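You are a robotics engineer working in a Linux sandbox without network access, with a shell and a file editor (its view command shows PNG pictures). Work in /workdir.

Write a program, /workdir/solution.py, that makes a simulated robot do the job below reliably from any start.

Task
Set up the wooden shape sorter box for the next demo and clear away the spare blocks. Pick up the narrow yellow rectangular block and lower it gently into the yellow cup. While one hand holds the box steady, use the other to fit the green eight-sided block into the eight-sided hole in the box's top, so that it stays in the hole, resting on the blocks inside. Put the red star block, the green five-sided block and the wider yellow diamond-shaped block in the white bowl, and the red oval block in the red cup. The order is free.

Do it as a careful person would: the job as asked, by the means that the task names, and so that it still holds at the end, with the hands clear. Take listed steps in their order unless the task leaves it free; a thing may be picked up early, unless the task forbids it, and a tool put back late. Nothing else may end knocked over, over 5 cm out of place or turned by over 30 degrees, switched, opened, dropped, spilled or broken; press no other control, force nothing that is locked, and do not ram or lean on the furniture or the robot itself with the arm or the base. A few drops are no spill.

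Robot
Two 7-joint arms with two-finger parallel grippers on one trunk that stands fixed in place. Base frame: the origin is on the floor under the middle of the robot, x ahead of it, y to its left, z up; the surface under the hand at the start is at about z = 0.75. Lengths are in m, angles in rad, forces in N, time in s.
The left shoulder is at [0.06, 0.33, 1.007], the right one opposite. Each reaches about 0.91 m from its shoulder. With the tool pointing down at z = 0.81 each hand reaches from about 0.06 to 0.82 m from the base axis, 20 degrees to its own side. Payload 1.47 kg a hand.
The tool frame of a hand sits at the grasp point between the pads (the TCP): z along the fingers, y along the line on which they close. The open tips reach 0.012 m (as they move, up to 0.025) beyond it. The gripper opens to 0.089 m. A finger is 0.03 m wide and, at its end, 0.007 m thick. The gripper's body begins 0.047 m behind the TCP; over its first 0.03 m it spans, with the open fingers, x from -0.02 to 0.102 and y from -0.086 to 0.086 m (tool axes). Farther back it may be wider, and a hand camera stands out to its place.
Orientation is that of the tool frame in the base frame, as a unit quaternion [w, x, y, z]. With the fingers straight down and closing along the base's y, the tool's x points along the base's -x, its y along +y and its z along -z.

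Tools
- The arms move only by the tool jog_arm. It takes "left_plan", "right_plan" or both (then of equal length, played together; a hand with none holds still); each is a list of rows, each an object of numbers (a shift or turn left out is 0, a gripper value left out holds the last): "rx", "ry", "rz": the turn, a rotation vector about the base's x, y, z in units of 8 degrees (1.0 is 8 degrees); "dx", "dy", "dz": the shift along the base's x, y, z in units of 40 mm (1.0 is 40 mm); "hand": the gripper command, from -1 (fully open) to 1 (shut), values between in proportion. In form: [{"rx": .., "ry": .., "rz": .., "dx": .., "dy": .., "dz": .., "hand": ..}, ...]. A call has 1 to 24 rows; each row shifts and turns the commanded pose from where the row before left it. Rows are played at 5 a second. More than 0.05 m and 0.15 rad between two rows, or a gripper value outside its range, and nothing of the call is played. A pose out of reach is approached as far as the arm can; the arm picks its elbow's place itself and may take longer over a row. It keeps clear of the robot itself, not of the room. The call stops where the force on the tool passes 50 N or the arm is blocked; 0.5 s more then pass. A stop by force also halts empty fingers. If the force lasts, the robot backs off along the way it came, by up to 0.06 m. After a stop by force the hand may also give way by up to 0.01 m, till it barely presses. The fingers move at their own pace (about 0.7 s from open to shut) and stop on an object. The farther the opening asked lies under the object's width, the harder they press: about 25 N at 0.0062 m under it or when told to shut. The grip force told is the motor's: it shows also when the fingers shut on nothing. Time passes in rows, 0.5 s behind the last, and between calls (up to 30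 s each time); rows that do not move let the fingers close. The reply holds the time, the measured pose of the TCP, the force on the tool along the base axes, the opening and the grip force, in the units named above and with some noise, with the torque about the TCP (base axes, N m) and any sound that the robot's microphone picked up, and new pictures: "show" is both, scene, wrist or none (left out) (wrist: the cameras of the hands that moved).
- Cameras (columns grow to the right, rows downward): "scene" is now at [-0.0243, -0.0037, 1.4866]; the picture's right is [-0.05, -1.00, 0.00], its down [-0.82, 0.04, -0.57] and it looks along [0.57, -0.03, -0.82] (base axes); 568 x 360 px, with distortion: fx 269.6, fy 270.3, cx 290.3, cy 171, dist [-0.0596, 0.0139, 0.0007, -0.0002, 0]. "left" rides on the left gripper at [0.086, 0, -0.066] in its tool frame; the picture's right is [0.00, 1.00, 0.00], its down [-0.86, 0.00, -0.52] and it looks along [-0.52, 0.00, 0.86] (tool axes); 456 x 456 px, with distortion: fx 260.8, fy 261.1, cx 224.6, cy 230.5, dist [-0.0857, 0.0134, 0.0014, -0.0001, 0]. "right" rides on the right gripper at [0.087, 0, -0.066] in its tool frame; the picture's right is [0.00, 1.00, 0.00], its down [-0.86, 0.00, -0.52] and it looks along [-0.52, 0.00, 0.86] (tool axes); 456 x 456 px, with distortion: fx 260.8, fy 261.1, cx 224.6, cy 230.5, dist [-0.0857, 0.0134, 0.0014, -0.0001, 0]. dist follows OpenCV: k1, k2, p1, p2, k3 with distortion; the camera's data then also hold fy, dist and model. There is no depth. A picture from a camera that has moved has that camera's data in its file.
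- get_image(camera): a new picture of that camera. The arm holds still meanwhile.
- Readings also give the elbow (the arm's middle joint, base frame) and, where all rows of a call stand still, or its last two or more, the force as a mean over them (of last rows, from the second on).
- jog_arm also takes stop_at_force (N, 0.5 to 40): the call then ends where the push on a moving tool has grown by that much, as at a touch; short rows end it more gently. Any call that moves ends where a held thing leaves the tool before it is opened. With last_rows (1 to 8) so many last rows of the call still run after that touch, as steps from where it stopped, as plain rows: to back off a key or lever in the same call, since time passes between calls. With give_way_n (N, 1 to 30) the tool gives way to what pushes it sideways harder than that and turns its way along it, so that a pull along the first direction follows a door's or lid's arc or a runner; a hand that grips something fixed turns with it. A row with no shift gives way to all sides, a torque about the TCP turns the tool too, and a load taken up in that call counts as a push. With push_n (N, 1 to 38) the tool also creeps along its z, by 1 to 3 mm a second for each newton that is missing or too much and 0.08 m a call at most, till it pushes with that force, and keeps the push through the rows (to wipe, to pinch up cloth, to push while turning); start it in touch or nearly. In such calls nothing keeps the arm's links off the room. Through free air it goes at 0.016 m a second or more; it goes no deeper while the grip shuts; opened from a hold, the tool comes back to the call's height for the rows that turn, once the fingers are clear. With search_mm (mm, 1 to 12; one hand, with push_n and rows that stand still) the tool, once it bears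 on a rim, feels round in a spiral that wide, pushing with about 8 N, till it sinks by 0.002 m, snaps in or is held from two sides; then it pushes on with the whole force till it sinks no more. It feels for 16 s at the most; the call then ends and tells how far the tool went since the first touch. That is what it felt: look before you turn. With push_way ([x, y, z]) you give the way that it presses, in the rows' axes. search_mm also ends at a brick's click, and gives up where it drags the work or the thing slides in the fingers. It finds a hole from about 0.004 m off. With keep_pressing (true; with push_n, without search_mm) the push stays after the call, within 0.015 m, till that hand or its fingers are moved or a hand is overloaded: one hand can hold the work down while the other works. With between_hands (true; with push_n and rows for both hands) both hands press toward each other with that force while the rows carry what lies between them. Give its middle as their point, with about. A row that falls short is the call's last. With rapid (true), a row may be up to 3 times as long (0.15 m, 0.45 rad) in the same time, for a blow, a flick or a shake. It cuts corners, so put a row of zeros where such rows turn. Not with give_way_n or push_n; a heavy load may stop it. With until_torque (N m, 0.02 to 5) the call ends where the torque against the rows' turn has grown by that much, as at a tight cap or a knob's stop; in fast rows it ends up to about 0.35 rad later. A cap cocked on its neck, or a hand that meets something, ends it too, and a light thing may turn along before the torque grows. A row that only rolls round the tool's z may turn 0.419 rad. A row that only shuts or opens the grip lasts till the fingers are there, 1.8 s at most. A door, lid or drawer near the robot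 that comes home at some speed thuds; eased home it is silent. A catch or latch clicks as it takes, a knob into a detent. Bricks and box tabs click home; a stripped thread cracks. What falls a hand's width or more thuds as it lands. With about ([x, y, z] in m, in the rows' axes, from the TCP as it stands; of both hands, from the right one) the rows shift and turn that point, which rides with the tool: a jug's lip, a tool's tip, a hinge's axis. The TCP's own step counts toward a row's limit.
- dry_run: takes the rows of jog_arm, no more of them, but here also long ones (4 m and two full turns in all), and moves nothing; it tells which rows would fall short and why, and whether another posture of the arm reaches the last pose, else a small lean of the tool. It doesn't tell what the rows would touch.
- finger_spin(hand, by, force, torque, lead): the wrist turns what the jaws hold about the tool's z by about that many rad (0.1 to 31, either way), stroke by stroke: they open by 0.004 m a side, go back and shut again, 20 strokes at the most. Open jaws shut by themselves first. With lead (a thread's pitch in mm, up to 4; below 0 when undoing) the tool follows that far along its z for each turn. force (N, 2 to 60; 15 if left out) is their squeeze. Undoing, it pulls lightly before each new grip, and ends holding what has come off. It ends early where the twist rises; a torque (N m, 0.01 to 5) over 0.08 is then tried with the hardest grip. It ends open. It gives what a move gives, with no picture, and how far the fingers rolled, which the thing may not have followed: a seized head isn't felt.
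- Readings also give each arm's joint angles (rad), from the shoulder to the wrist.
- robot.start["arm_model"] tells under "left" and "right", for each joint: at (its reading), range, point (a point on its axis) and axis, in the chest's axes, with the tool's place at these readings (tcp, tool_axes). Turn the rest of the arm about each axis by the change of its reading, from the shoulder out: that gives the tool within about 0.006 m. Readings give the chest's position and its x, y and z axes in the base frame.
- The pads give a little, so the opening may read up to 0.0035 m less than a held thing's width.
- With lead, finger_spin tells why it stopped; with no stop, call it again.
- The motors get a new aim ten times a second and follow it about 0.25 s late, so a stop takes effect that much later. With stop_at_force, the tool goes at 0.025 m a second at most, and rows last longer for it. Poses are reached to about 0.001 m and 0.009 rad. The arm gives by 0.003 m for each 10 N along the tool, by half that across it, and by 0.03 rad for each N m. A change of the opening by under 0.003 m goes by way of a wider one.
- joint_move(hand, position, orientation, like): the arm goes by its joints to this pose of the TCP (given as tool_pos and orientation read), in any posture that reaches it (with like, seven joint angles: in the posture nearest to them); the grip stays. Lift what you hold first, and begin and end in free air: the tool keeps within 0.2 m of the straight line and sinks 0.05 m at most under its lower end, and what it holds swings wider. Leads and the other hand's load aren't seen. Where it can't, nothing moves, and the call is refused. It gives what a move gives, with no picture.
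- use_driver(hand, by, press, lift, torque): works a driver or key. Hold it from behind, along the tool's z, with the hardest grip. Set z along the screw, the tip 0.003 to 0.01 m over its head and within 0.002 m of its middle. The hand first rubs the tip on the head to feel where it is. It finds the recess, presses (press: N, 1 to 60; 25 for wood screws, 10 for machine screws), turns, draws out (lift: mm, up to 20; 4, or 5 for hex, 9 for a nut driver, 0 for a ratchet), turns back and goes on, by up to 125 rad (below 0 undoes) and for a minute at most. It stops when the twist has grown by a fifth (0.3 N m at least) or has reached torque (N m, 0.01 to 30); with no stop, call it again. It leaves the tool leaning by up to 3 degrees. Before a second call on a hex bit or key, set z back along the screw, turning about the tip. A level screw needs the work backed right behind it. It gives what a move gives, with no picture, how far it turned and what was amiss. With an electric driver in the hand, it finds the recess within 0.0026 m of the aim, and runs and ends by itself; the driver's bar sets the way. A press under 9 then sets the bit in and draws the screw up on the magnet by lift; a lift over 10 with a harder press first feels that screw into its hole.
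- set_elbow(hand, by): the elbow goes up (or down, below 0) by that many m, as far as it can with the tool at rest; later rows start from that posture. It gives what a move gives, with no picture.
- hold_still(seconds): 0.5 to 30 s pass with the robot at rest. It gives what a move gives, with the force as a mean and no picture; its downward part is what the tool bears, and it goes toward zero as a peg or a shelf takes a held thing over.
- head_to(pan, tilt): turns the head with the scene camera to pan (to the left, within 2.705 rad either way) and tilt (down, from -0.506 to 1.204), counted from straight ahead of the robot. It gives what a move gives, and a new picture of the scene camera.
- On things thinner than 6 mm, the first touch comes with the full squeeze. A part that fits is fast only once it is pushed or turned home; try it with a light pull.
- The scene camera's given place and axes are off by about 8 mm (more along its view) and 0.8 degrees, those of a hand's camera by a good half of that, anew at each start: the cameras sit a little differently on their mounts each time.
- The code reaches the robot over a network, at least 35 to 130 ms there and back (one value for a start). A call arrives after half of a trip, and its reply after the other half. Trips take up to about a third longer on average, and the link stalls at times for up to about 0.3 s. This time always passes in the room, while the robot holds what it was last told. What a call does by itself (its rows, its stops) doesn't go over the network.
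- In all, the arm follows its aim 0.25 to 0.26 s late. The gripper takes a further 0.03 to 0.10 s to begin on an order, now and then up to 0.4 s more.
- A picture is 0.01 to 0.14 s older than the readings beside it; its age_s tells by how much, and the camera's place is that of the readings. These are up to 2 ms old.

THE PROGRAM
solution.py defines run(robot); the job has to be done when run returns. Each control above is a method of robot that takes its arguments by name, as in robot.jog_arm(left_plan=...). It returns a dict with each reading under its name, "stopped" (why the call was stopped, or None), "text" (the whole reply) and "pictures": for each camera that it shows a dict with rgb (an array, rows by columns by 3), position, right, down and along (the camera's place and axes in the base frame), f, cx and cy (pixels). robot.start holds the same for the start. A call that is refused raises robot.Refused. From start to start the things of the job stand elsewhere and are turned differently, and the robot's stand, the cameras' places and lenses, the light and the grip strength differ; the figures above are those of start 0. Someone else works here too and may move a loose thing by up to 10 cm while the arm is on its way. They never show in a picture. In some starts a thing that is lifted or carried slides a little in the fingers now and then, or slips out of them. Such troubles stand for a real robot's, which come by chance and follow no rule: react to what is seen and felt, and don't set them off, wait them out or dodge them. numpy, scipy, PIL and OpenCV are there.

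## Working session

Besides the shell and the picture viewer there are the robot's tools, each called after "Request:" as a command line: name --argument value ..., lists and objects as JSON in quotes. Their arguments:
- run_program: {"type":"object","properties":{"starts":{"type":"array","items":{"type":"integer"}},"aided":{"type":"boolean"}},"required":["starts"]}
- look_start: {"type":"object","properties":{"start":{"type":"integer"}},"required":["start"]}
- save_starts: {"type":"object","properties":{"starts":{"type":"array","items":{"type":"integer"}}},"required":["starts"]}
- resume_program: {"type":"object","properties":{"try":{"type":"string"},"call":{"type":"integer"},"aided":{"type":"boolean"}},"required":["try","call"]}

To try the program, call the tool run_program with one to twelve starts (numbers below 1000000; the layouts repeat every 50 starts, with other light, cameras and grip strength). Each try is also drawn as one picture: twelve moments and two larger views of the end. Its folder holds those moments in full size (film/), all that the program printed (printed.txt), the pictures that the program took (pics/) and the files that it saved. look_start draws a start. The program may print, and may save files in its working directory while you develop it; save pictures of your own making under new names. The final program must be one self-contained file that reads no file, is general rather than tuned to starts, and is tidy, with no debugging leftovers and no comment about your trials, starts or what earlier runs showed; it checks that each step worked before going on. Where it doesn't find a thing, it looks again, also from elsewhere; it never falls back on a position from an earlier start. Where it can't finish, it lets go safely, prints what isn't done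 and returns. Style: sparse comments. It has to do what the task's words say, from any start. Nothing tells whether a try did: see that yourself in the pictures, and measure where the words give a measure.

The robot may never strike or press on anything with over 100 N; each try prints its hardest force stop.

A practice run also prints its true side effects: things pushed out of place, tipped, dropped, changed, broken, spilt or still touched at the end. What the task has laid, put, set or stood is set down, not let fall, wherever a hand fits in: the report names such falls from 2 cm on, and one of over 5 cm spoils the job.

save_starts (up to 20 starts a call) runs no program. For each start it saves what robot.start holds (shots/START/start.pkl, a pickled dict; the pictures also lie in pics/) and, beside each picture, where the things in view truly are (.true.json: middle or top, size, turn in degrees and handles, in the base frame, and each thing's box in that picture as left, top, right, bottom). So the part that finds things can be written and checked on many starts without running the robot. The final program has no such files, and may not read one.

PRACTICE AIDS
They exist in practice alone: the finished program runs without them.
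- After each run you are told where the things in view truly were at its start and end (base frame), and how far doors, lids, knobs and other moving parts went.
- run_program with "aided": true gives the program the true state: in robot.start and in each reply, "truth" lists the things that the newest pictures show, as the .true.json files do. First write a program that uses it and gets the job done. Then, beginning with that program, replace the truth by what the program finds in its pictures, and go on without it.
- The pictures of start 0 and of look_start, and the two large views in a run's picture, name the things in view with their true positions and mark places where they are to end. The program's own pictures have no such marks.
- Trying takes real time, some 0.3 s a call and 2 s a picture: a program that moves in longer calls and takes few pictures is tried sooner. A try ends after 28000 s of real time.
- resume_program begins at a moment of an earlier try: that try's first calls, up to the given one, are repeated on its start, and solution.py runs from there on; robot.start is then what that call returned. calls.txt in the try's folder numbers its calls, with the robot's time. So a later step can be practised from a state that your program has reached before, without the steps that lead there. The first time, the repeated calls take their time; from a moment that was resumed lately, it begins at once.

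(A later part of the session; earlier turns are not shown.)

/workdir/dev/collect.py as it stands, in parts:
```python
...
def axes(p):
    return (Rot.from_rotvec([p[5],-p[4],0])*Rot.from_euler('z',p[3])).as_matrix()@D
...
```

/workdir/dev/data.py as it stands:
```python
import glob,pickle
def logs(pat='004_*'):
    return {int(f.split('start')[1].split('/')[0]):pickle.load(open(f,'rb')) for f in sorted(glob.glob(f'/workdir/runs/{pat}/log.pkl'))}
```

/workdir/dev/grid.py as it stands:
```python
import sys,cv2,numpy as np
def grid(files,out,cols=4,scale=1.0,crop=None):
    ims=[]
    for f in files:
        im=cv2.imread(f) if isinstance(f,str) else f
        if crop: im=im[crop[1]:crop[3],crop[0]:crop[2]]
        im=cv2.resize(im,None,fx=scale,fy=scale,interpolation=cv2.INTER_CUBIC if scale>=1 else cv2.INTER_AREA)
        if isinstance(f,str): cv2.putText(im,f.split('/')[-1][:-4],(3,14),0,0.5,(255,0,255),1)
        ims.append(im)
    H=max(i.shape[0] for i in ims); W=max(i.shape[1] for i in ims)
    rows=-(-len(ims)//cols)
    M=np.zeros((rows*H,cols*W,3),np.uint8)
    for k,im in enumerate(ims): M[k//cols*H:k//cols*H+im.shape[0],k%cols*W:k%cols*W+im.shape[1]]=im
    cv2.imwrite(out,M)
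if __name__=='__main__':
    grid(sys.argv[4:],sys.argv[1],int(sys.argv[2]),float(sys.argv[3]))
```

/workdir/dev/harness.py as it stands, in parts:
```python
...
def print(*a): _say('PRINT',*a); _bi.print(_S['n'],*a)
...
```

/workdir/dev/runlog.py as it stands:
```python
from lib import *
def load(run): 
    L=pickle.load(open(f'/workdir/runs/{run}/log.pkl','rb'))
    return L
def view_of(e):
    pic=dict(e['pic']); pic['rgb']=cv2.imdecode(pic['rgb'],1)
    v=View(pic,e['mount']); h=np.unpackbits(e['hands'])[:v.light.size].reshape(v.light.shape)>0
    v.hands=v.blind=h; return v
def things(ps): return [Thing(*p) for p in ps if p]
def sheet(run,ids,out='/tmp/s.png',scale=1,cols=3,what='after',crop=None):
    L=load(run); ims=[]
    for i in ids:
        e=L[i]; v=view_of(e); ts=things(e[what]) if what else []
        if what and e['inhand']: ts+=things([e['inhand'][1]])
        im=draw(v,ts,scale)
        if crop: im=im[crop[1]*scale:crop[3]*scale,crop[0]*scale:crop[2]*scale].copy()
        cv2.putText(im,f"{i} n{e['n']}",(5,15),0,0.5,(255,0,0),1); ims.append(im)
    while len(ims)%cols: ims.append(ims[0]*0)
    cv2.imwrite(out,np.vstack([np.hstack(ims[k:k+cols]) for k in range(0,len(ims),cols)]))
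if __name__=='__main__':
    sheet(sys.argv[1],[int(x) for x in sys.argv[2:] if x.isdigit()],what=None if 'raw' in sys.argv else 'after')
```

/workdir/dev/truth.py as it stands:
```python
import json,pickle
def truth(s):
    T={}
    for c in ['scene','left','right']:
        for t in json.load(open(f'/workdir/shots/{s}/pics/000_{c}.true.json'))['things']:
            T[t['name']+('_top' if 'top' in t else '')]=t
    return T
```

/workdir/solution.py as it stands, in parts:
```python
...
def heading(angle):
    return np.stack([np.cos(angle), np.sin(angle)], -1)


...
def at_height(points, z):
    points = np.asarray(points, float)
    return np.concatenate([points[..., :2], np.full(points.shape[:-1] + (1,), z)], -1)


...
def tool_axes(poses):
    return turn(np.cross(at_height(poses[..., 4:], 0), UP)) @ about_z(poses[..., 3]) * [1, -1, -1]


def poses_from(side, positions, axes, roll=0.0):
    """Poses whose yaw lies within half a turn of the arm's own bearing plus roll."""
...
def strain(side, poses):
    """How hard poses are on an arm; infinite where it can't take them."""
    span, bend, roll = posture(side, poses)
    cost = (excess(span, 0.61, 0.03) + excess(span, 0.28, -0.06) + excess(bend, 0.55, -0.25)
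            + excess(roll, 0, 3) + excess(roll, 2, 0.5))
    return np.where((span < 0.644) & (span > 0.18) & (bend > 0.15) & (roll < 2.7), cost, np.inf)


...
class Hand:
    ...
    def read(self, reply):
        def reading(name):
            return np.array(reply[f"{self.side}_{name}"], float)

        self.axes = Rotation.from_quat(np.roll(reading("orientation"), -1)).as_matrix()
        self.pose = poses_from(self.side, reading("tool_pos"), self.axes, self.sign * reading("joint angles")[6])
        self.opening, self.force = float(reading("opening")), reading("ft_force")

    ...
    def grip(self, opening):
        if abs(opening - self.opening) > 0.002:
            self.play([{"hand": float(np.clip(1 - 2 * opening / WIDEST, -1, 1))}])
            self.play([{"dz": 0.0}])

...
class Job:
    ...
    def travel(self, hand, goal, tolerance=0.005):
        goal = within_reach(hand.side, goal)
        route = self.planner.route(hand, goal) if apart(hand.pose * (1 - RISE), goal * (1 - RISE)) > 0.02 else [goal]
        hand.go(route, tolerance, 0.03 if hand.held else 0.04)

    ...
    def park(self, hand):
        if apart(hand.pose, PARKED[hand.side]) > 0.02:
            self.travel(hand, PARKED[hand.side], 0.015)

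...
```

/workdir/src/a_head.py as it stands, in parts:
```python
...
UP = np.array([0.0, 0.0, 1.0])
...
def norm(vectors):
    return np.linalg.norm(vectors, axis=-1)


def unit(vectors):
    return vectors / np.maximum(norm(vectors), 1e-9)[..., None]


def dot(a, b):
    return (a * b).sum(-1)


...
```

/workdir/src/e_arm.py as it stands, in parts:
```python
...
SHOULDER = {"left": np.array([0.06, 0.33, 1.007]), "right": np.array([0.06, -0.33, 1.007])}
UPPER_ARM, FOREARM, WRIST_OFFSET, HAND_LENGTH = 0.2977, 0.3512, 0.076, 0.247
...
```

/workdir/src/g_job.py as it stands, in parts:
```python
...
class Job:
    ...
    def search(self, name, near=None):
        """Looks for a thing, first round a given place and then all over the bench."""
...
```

View /tmp/s.png

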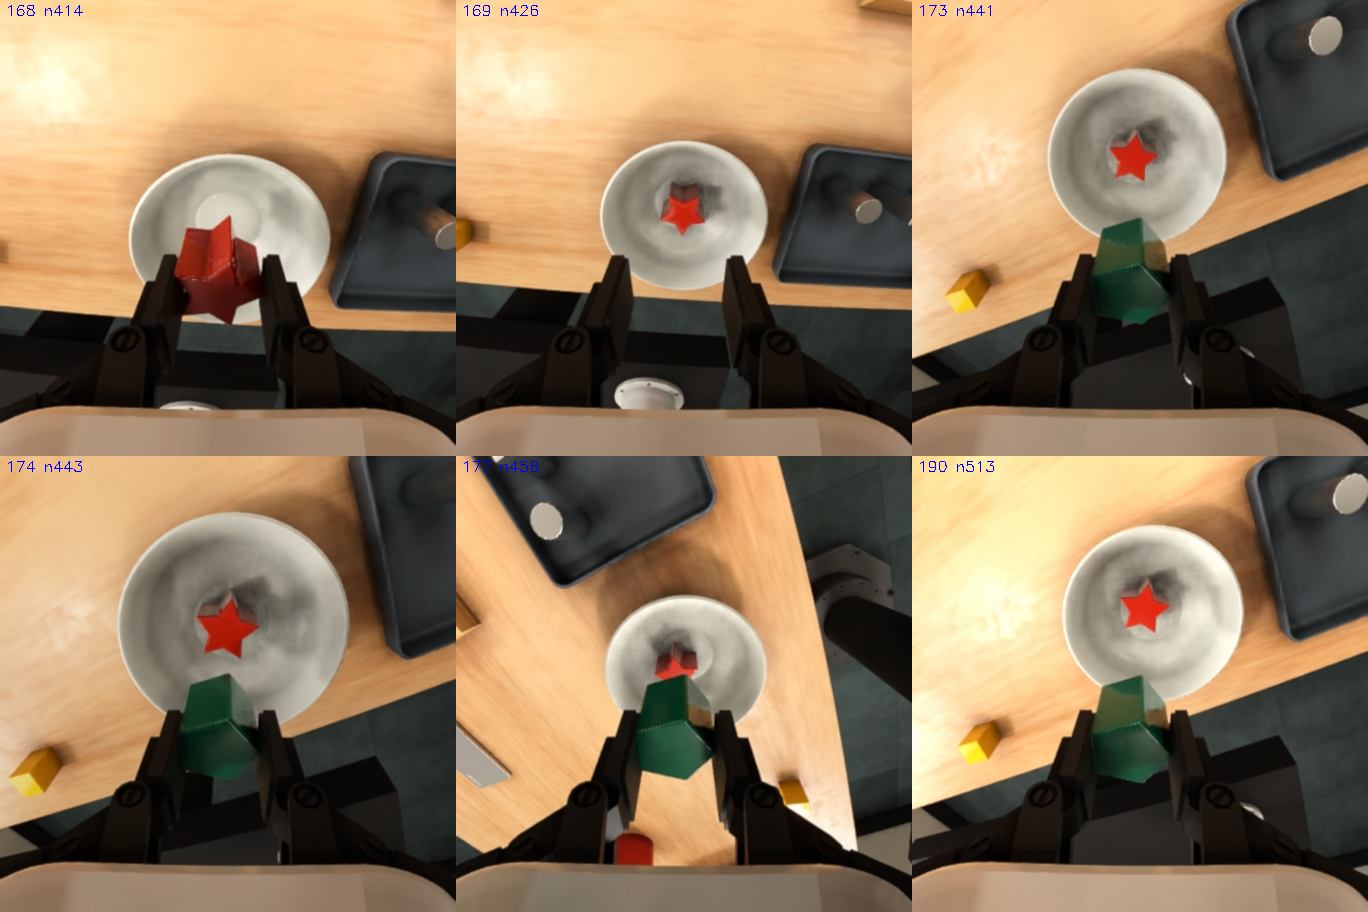

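```bash
cd /workdir/runs/005_start0 && awk -F'[][ ]' '$2>=578 && $2<=580' log.txt | cut -c1-520; grep "text:" log.txt | sed 's/^.*text://' | sed 's/[-0-9.]\+/N/g' | cut -c1-200 | sort | uniq -c | sort -rn | head -20; sed -n 578,580p calls.txt | cut -c1-300; cd /workdir; python - <<'E'
import pickle,numpy as np
s=pickle.load(open('shots/0/start.pkl','rb'))
print(s.keys())
import json
for j in s['arm_model']['right'] if isinstance(s['arm_model']['right'],list) else [s['arm_model']['right']]: print(json.dumps(j)[:1500])
E
```

```text
[578 t1163 c156]     jog_arm r 24   pos [0.4628, 0.1189, 1.0997] f [0.0, -0.4, -0.3] w 0.0004 14.6 J [ 0.6  0.4  0.5  1.3 -0.7  1.5 -1.1] el 1.2594 
[578 t1163 c156]       text: right hand out of reach, approached as far as the arm can: row 24 (row 24: the arm would meet the other arm; short by 0.02 m and 0.087 rad) / right joints allow a turn about the tool's z of: [1.92, -1.92]
[579 t1164 c156]     jog_arm r 7   pos [0.4628, 0.1186, 1.1002] f [-0.8, -0.5, -0.9] w 0.0004 14.9 J [ 0.6  0.4  0.5  1.3 -0.7  1.5 -1.1] el 1.2594 
[579 t1164 c156]       text: right hand out of reach, approached as far as the arm can: row 1 (row 1: the arm would meet the other arm; short by 0.029 m and 0.122 rad) / right joints allow a turn about the tool's z of: [1.92, -1.92]
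[580 t1164 c156]     jog_arm r 6   pos [0.4628, 0.1186, 1.1001] f [-0.1, 0.1, -0.6] w 0.0004 14.8 J [ 0.6  0.4  0.5  1.3 -0.7  1.5 -1.1] el 1.2594 
[580 t1164 c156]       text: right hand out of reach, approached as far as the arm can: row 1 (row 1: the arm would meet the other arm; short by 0.034 m and 0.07 rad) / right joints allow a turn about the tool's z of: [1.92, -1.92]
    284  right joints allow a turn about the tool's z of: [N, N]
     96  left joints allow a turn about the tool's z of: [N, N]
     42  right hand out of reach, approached as far as the arm can: row N (row N: the arm would meet the other arm; short by N m and N rad) / right joints allow a turn about the tool's z of: [N, N]
     15  right joints allow a turn about the tool's z of: [N, N] / stopped in row N (right hand): the force on the tool changed by as much as was asked; the commanded pose now lies on the row's line, as far a
      3  left joints allow a turn about the tool's z of: [N, N] / stopped in row N (left hand): the force on the tool changed by as much as was asked; the commanded pose now lies on the row's line, as far alo
578 1162.8 s jog_arm
579 1163.6 s jog_arm
580 1164.4 s jog_arm
dict_keys(['stopped', 'text', 'time', 'left_tool_pos', 'left_orientation', 'left_ft_force', 'left_ft_torque', 'left_opening', 'left_grip_force', 'left_joint angles', 'left_elbow', 'right_tool_pos', 'right_orientation', 'right_ft_force', 'right_ft_torque', 'right_opening', 'right_grip_force', 'right_joint angles', 'right_elbow', 'chest position', 'chest axes', 'head pan, tilt', 'pictures', 'arm_model'])
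{"at": [0.94614, -0.32777, -0.27681, 1.94796, -0.08831, 1.50988, -2.45271], "range": [[-3.05433, 3.05433], [-2.02458, 2.05949], [-3.05433, 3.05433], [-0.05236, 3.15905], [-3.05433, 3.05433], [-1.65806, 3.10669], [-3.05433, 3.05433]], "point": [[0.06, -0.33, 0.0], [0.06, -0.33, 0.0], [0.0049, -0.4065, 0.2774], [0.0444, -0.3761, 0.2937], [0.3163, -0.1611, 0.3499], [0.3163, -0.1611, 0.3499], [0.375, -0.1128, 0.2529]], "axis": [[0.0, 0.0, 1.0], [-0.8112, 0.5848, 0.0], [-0.1882, -0.2611, 0.9468], [-0.629, 0.7724, 0.0879], [0.7706, 0.6345, -0.0609], [-0.6356, 0.772, 0.0], [0.0001, 0.0, -1.0]], "slides": [false, false, false, false, false, false, false], "tcp": [0.375, -0.1128, 0.1031], "tool_axes": [[-1.0, 0.0, -0.0001], [0.0, 1.0, 0.0], [0.0001, 0.0, -1.0]]}
```

View /workdir/runs/005_start0/film.png

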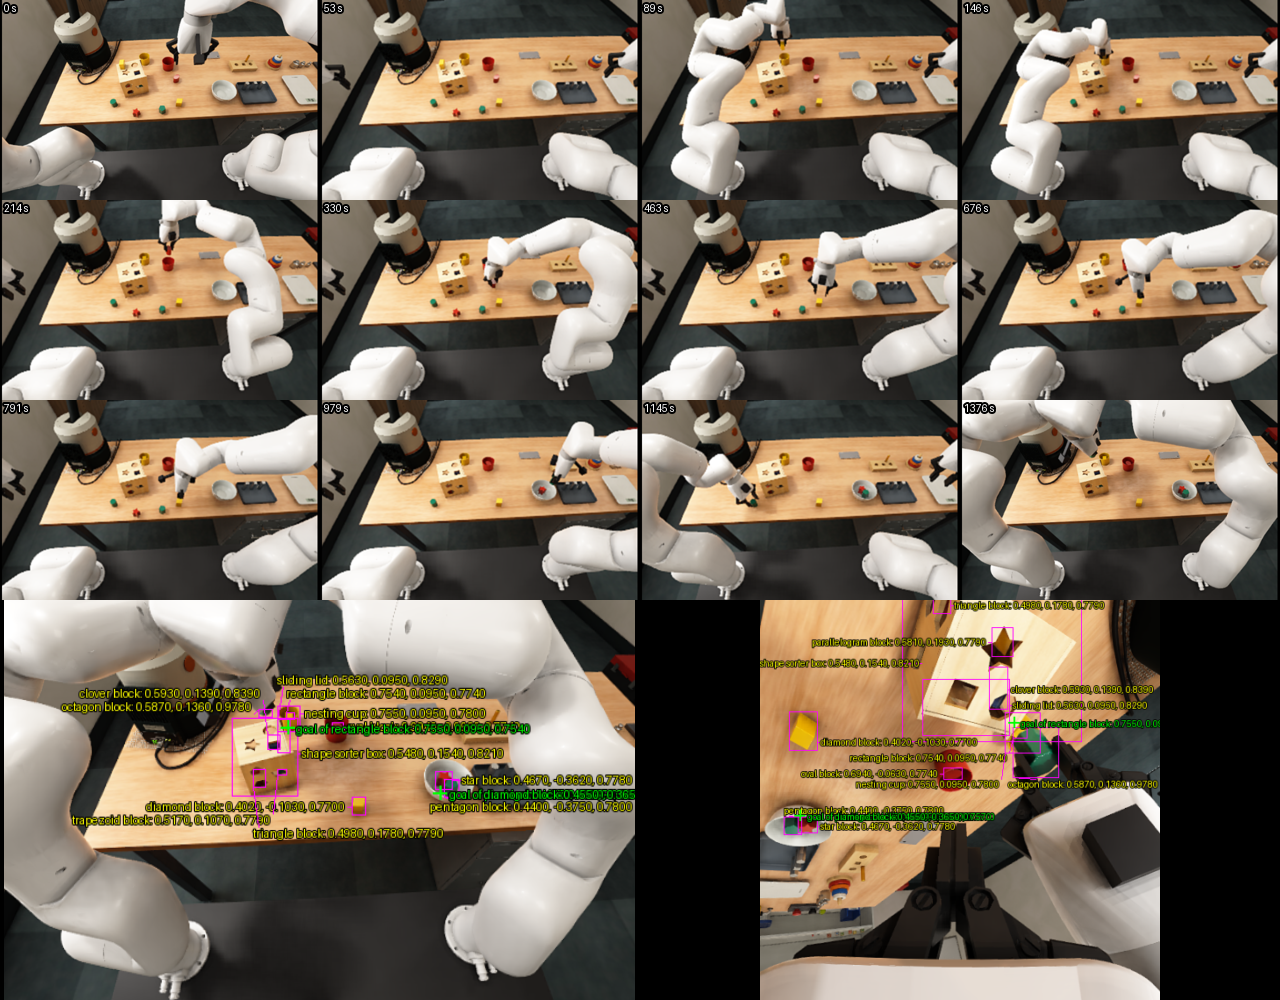

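```bash
cd /workdir/dev && python - <<'E'
from runlog import *
L=load('005_start0')
print([(i,e['n'],e['held']) for i,e in enumerate(L) if i in (28,29,30,31,76,77,78,200,203,204)])
sheet('005_start0',[29,30,77,78,200,204],what=None,scale=2,crop=(110,110,340,340))
E
```

```text
[(28, 71, 'rectangle'), (29, 73, 'rectangle'), (30, 81, None), (31, 86, None), (76, 199, 'oval'), (77, 201, 'oval'), (78, 212, None), (200, 560, None), (203, 573, 'octagon'), (204, 575, 'octagon')]
```

View /tmp/s.png

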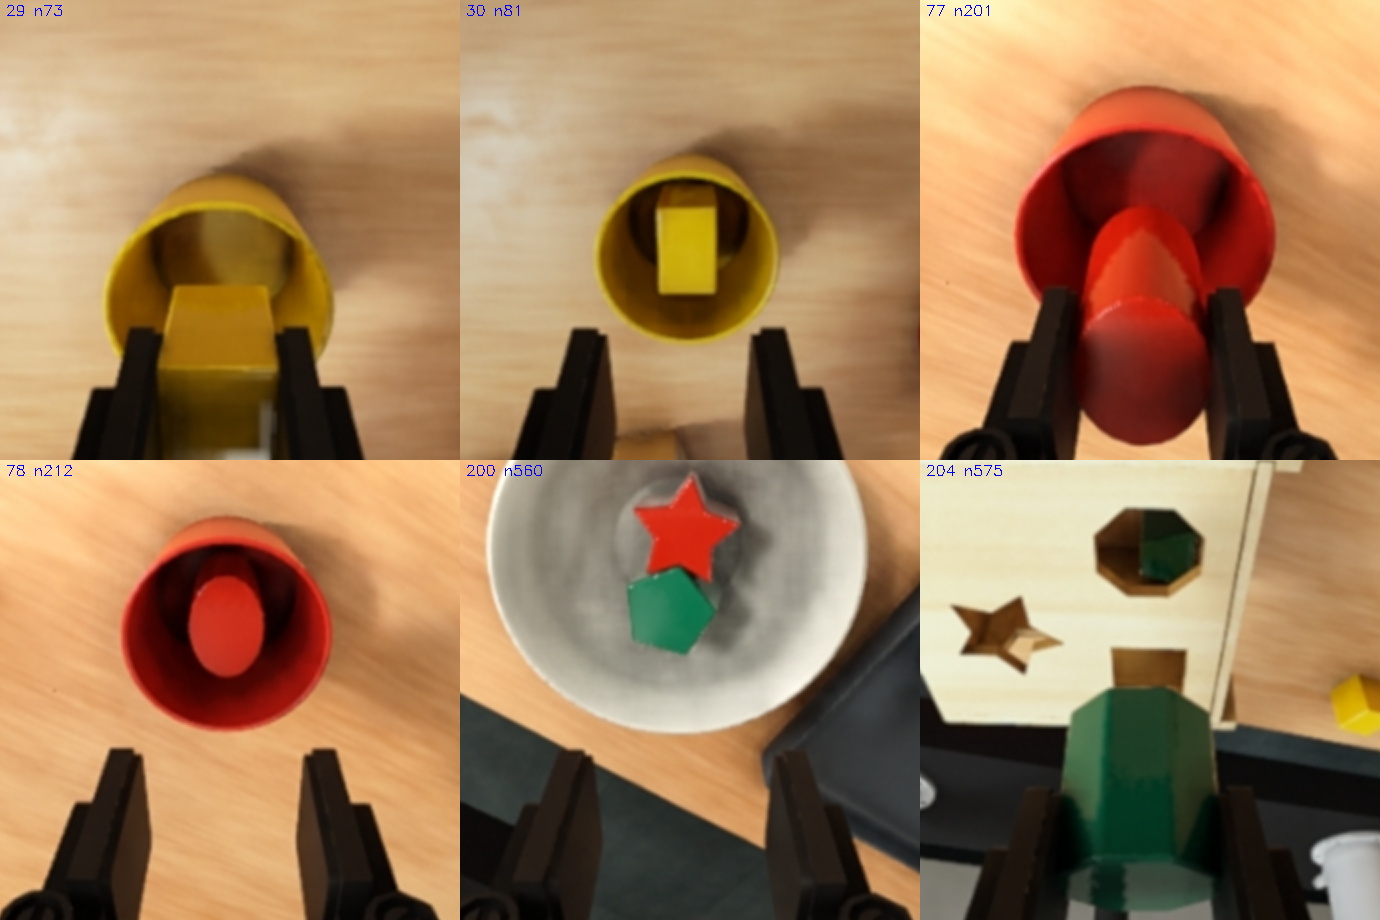

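```bash
cd /workdir && cat src/[a-y]_*.py > solution.py && cat >> solution.py <<'E'

import pickle,time
def rows_for(a,b,n):
    poses=np.linspace(a,b,n+1); axes=tool_axes(poses)
    turns = Rotation.from_matrix(axes[1:] @ np.swapaxes(axes[:-1], 1, 2)).as_rotvec(degrees=True) / 8
    return [dict(zip(("dx", "dy", "dz", "rx", "ry", "rz"), map(float, row))) for row in np.c_[np.diff(poses[:, :3], axis=0) / 0.04, turns]]
def run(robot):
    job=Job(robot)
    for h in job.hands: job.park(h)
    for h in job.hands: h.grip(0.03)
    rng=np.random.default_rng(0); out=[]
    t0=time.time()
    while len(out)<160:
        c=np.array([rng.uniform(.38,.72),rng.uniform(-.02,.24),0.93]); f=rng.integers(2)
        P=[]
        for i,h in enumerate(job.hands):
            if i==f: pos=c; lean=rng.uniform(0,.4)*heading(rng.uniform(0,7)); yaw=rng.uniform(-3,3)
            else:
                w=(1 if i else -1)*np.pi/2+rng.uniform(-1.7,1.7); pos=c-at_height(heading(w+rng.uniform(-1,1))*rng.uniform(.07,.2),0); lean=rng.uniform(.3,1.3)*heading(w); yaw=w+np.pi*rng.integers(2)
            P.append(poses_from(h.side,pos,tool_axes(np.r_[pos,yaw,lean])))
        if not all(np.isfinite(strain(h.side,p)) for h,p in zip(job.hands,P)): continue
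        try:
            r=robot.dry_run(left_plan=rows_for(job.hands[0].pose,P[0],20),right_plan=rows_for(job.hands[1].pose,P[1],20))
        except robot.Refused as e: r={'text':'REFUSED '+str(e)}
        out.append((P,[h.pose for h in job.hands],r))
    print(time.time()-t0, list(out[0][2].keys()))
    pickle.dump(out,open('dry.pkl','wb'))
E
```

```text
(no output)
```

Request:
run_program --starts '[0]'

```text
start 0: the program ran to its end; ended at 29 s after 167 calls; force stops 0; side effects: none; picture: runs/006_start0/film.png
truly, at the start (base frame, m): rectangle block middle [0.572, 0.199, 0.913], turned 89.0 degrees; cup yellow top [0.754, 0.095, 0.754], turned 77.0 degrees; shape sorter box middle [0.548, 0.154, 0.821], turned 105.0 degrees; octagon block middle [0.419, 0.263, 0.77], turned -121.0 degrees; octagon hole top [0.586, 0.135, 0.886], turned 105.0 degrees; star block middle [0.352, 0.132, 0.77], turned -105.0 degrees; bowl top [0.453, -0.363, 0.757], turned 168.0 degrees; pentagon block middle [0.363, -0.008, 0.77], turned -133.0 degrees; diamond block middle [0.402, -0.103, 0.77], turned -57.0 degrees; oval block middle [0.576, -0.105, 0.77], turned -136.0 degrees; sliding lid middle [0.563, 0.095, 0.829], slid to -0.0 (shut 0.0, open 0.12); trapezoid block middle [0.517, 0.107, 0.779], turned -75.0 degrees; bowl middle [0.453, -0.363, 0.778], turned 168.0 degrees; clover block middle [0.593, 0.139, 0.839], turned -165.0 degrees
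truly, at the end (base frame, m): rectangle block middle [0.572, 0.199, 0.913], turned 89.0 degrees; cup yellow top [0.754, 0.095, 0.754], turned 77.0 degrees; shape sorter box middle [0.548, 0.154, 0.821], turned 105.0 degrees; octagon block middle [0.419, 0.263, 0.77], turned -121.0 degrees; octagon hole top [0.586, 0.135, 0.886], turned 105.0 degrees; star block middle [0.352, 0.132, 0.77], turned -105.0 degrees; bowl top [0.453, -0.363, 0.757], turned 168.0 degrees; pentagon block middle [0.363, -0.008, 0.77], turned -133.0 degrees; diamond block middle [0.402, -0.103, 0.77], turned -57.0 degrees; oval block middle [0.576, -0.105, 0.77], turned -136.0 degrees; round peg middle [0.485, -0.509, 0.784], turned -90.0 degrees; square peg middle [0.485, -0.559, 0.784], turned -90.0 degrees; sorting tray middle [0.45, -0.569, 0.762], turned -90.0 degrees; bowl middle [0.453, -0.363, 0.778], turned 168.0 degrees; hexagonal peg middle [0.485, -0.609, 0.784], turned -90.0 degrees
truly, parts that move: sliding lid slides from 0 (shut) to 120 (open) mm: -0 at the start, -0 to -0 on the way, -0 at the end
20.66796636581421 ['stopped', 'text', 'every row is in reach', 'pictures']
```

```bash
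cd /workdir/dev && cat > d1.py <<'E'
from lib import *
import re,collections
D=pickle.load(open('/workdir/runs/006_start0/dry.pkl','rb'))
print(collections.Counter(r.get('every row is in reach') for _,_,r in D))
for P,_,r in D[:8]: print(r['text'][:600].replace('\n',' / '),'\n')
E
python d1.py
```

```text
Counter({'': 159, None: 1})
every row is in reach 

every row is in reach 

every row is in reach 

every row is in reach 

every row is in reach 

every row is in reach 

every row is in reach 

every row is in reach 
```

```bash
cd /workdir/dev && cat > d1.py <<'E'
from lib import *
D=pickle.load(open('/workdir/runs/006_start0/dry.pkl','rb'))
for P,_,r in D:
    if 'every row is in reach' not in r: print(P,r)
E
python d1.py
cd /workdir && python - <<'E'
s=open('solution.py').read()
i=s.index('def run(robot):\n    job=Job(robot)\n    for h in job.hands: job.park(h)')
s=s[:i]+'''def run(robot):
    job=Job(robot)
    for h in job.hands: job.park(h)
    for h in job.hands: h.grip(0.03)
    rng=np.random.default_rng(0); out=[]
    for k in range(8):
        c=np.array([rng.uniform(.38,.72),rng.uniform(-.02,.24),1.0]); f=k%2
        a,b=job.hands[f],job.hands[1-f]
        while True:
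            pf=poses_from(a.side,c,tool_axes(np.r_[c,rng.uniform(-3,3),rng.uniform(0,.4)*heading(rng.uniform(0,7))]))
            if np.isfinite(strain(a.side,pf)): break
            c[0]-=0.002
        job.park(a); job.park(b); job.travel(a,pf)
        st=robot.hold_still(seconds=0.5); n=0
        while n<40:
            w=(1 if f==0 else -1)*np.pi/2+rng.uniform(-1.7,1.7); pos=c-at_height(heading(w+rng.uniform(-1,1))*rng.uniform(.06,.2),0); lean=rng.uniform(.3,1.3)*heading(w); yaw=w+np.pi*rng.integers(2)
            p=poses_from(b.side,pos,tool_axes(np.r_[pos,yaw,lean]))
            if not np.isfinite(strain(b.side,p)): continue
            n+=1
            r=robot.dry_run(**{b.side+'_plan':rows_for(b.pose,p,24)})
            out.append((a.side,a.pose,b.side,b.pose,p,r,{k:v for k,v in st.items() if k!='pictures'}))
    pickle.dump(out,open('dry.pkl','wb'))
'''
open('solution.py','w').write(s)
E
```

```text
[array([ 0.45, -0.07,  0.93, -0.06,  0.35, -0.02]), array([ 0.52, -0.01,  0.93, -1.21,  0.09,  0.27])] {'stopped': None, 'text': 'left hand would fall short: row 20 (row 20: the arm would meet the other arm; short by 0.022 m and 0.017 rad; another posture of the arm reaches the last pose)', 'left hand would fall short': 'row 20 (row 20: the arm would meet the other arm; short by 0.022 m and 0.017 rad; another posture of the arm reaches the last pose)', 'pictures': {}}
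```

Request:
run_program --starts '[0]'

```text
start 0: the program ran to its end; ended at 133 s after 356 calls; force stops 0; side effects: none; picture: runs/007_start0/film.png
truly, at the start (base frame, m): rectangle block middle [0.572, 0.199, 0.913], turned 89.0 degrees; cup yellow top [0.754, 0.095, 0.754], turned 77.0 degrees; shape sorter box middle [0.548, 0.154, 0.821], turned 105.0 degrees; octagon block middle [0.419, 0.263, 0.77], turned -121.0 degrees; octagon hole top [0.586, 0.135, 0.886], turned 105.0 degrees; star block middle [0.352, 0.132, 0.77], turned -105.0 degrees; bowl top [0.453, -0.363, 0.757], turned 168.0 degrees; pentagon block middle [0.363, -0.008, 0.77], turned -133.0 degrees; diamond block middle [0.402, -0.103, 0.77], turned -57.0 degrees; oval block middle [0.576, -0.105, 0.77], turned -136.0 degrees; sliding lid middle [0.563, 0.095, 0.829], slid to -0.0 (shut 0.0, open 0.12); trapezoid block middle [0.517, 0.107, 0.779], turned -75.0 degrees; bowl middle [0.453, -0.363, 0.778], turned 168.0 degrees; clover block middle [0.593, 0.139, 0.839], turned -165.0 degrees
truly, at the end (base frame, m): rectangle block middle [0.572, 0.199, 0.913], turned 89.0 degrees; cup yellow top [0.754, 0.095, 0.754], turned 77.0 degrees; shape sorter box middle [0.548, 0.154, 0.821], turned 105.0 degrees; octagon block middle [0.419, 0.263, 0.77], turned -121.0 degrees; octagon hole top [0.586, 0.135, 0.886], turned 105.0 degrees; star block middle [0.352, 0.132, 0.77], turned -105.0 degrees; bowl top [0.453, -0.363, 0.757], turned 168.0 degrees; pentagon block middle [0.363, -0.008, 0.77], turned -133.0 degrees; diamond block middle [0.402, -0.103, 0.77], turned -57.0 degrees; oval block middle [0.576, -0.105, 0.77], turned -136.0 degrees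; cup red top [0.695, -0.062, 0.754], turned 97.0 degrees; clover block middle [0.593, 0.139, 0.839], turned -165.0 degrees; sliding lid middle [0.563, 0.095, 0.829], slid to -0.0 (shut 0.0, open 0.12); triangle block middle [0.498, 0.178, 0.779], turned 139.0 degrees; trapezoid block middle [0.517, 0.107, 0.779], turned -75.0 degrees; nesting cup middle [0.754, 0.095, 0.78], turned 77.0 degrees
truly, parts that move: sliding lid slides from 0 (shut) to 120 (open) mm: -0 at the start, -0 to -0 on the way, -0 at the end
```

```bash
cd /workdir/dev && cat > d1.py <<'E'
from lib import *
import re,collections
D=pickle.load(open('/workdir/runs/007_start0/dry.pkl','rb'))
def chain(side,poses):
    x, _, z = np.moveaxis(tool_axes(poses), -1, 0)
    flange = poses[..., :3] - HAND_LENGTH * z - SHOULDER[side]
    out = unit(flange - dot(flange, z)[..., None] * z)
    wrist = flange - WRIST_OFFSET * out
    span = norm(wrist)
    fold = np.arccos(np.clip((span ** 2 + FOREARM ** 2 - UPPER_ARM ** 2) / (2 * span * FOREARM), -1, 1))
    slope = (np.arcsin(wrist[..., 2] / span) - fold )[..., None]
    forearm = np.cos(slope) * unit(at_height(wrist, 0)) + np.sin(slope) * UP
    return np.stack([wrist*0,wrist-FOREARM*forearm,wrist,flange,flange+0.1*z,flange+0.17*z,flange+0.247*z],-2)+SHOULDER[side]
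def dense(c,n=8): return np.stack([np.linspace(c[i],c[i+1],n) for i in range(len(c)-1)])
print(collections.Counter(re.sub(r'[-0-9.]+','N',e[5]['text'])[:130] for e in D).most_common(8))
seen=set()
rows=[]
for a,pa,b,p0,p,r,st in D:
    if tuple(pa) not in seen: seen.add(tuple(pa)); print(a,chain(a,pa)[1],st[a+'_elbow'])
    A=dense(chain(a,pa)); W=np.linspace(p0,p,25)
    m=re.search(r'\(row (\d+): the arm would meet the other arm',r['text'])
    def dist(q):
        B=dense(chain(b,q)); return norm(A[:,None,:,None]-B[None,:,None,:]).min((2,3))
    if m:
        k=int(m.group(1)); d=dist(W[k]); rows.append((1,d[:5,:5].min(),np.unravel_index(d[:5,:5].argmin(),(5,5)),dist(W[k-1])[:5,:5].min(),d))
    elif 'every' in r['text']:
        ds=[dist(q) for q in W[10:]]; d=np.min(ds,0); rows.append((0,d[:5,:5].min(),np.unravel_index(d[:5,:5].argmin(),(5,5)),0,d))
print('met',[(round(r[1],3),tuple(map(int,r[2]))) for r in sorted(rows,key=lambda r:-r[1]) if r[0]])
print('free',[(round(r[1],3),tuple(map(int,r[2]))) for r in sorted(rows,key=lambda r:r[1]) if not r[0]][:40])
E
python d1.py | sed 's/np.float64//g'
```

```text
[('every row is in reach', 315), ('right hand would fall short: row N, N, N (row N: the arm would meet the other arm; short by N m and N rad; no clear posture reache', 2), ('right hand would fall short: row N (row N: the arm would meet the other arm; short by N m and N rad; no clear posture reaches the ', 2), ('right hand would fall short: row N, N, N, N (row N: the arm would meet the other arm; short by N m and N rad; no clear posture rea', 1)]
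left [0.22 0.25 1.25] [0.2094, 0.2321, 1.2446]
right [ 0.22 -0.18  1.21] [0.246, -0.2043, 1.204]
left [0.28 0.2  1.16] [0.283, 0.2065, 1.1597]
right [ 0.23 -0.15  1.17] [0.2653, -0.1767, 1.1631]
left [0.03 0.34 1.3 ] [0.0198, 0.3, 1.3007]
right [ 0.16 -0.17  1.24] [0.1904, -0.1873, 1.234]
left [0.21 0.27 1.26] [0.206, 0.2651, 1.2576]
right [ 0.21 -0.17  1.2 ] [0.2556, -0.1991, 1.1899]
met [((0.136), (0, 3)), ((0.075), (1, 2)), ((0.069), (1, 2)), ((0.051), (1, 3)), ((0.037), (1, 3))]
free [((0.057), (3, 1)), ((0.066), (1, 2)), ((0.068), (1, 3)), ((0.068), (3, 1)), ((0.068), (1, 3)), ((0.071), (4, 1)), ((0.075), (4, 4)), ((0.077), (1, 3)), ((0.079), (4, 4)), ((0.08), (1, 2)), ((0.087), (4, 4)), ((0.088), (4, 4)), ((0.094), (4, 4)), ((0.095), (1, 3)), ((0.099), (4, 4)), ((0.1), (2, 1)), ((0.102), (1, 3)), ((0.104), (4, 4)), ((0.105), (4, 4)), ((0.107), (4, 4)), ((0.108), (4, 4)), ((0.109), (4, 4)), ((0.11), (4, 4)), ((0.111), (4, 4)), ((0.111), (4, 4)), ((0.113), (4, 4)), ((0.114), (2, 1)), ((0.114), (4, 4)), ((0.115), (4, 4)), ((0.115), (4, 4)), ((0.116), (4, 4)), ((0.117), (4, 4)), ((0.117), (1, 2)), ((0.119), (4, 4)), ((0.12), (4, 4)), ((0.12), (4, 4)), ((0.12), (1, 2)), ((0.121), (4, 4)), ((0.122), (4, 4)), ((0.122), (4, 4))]
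```

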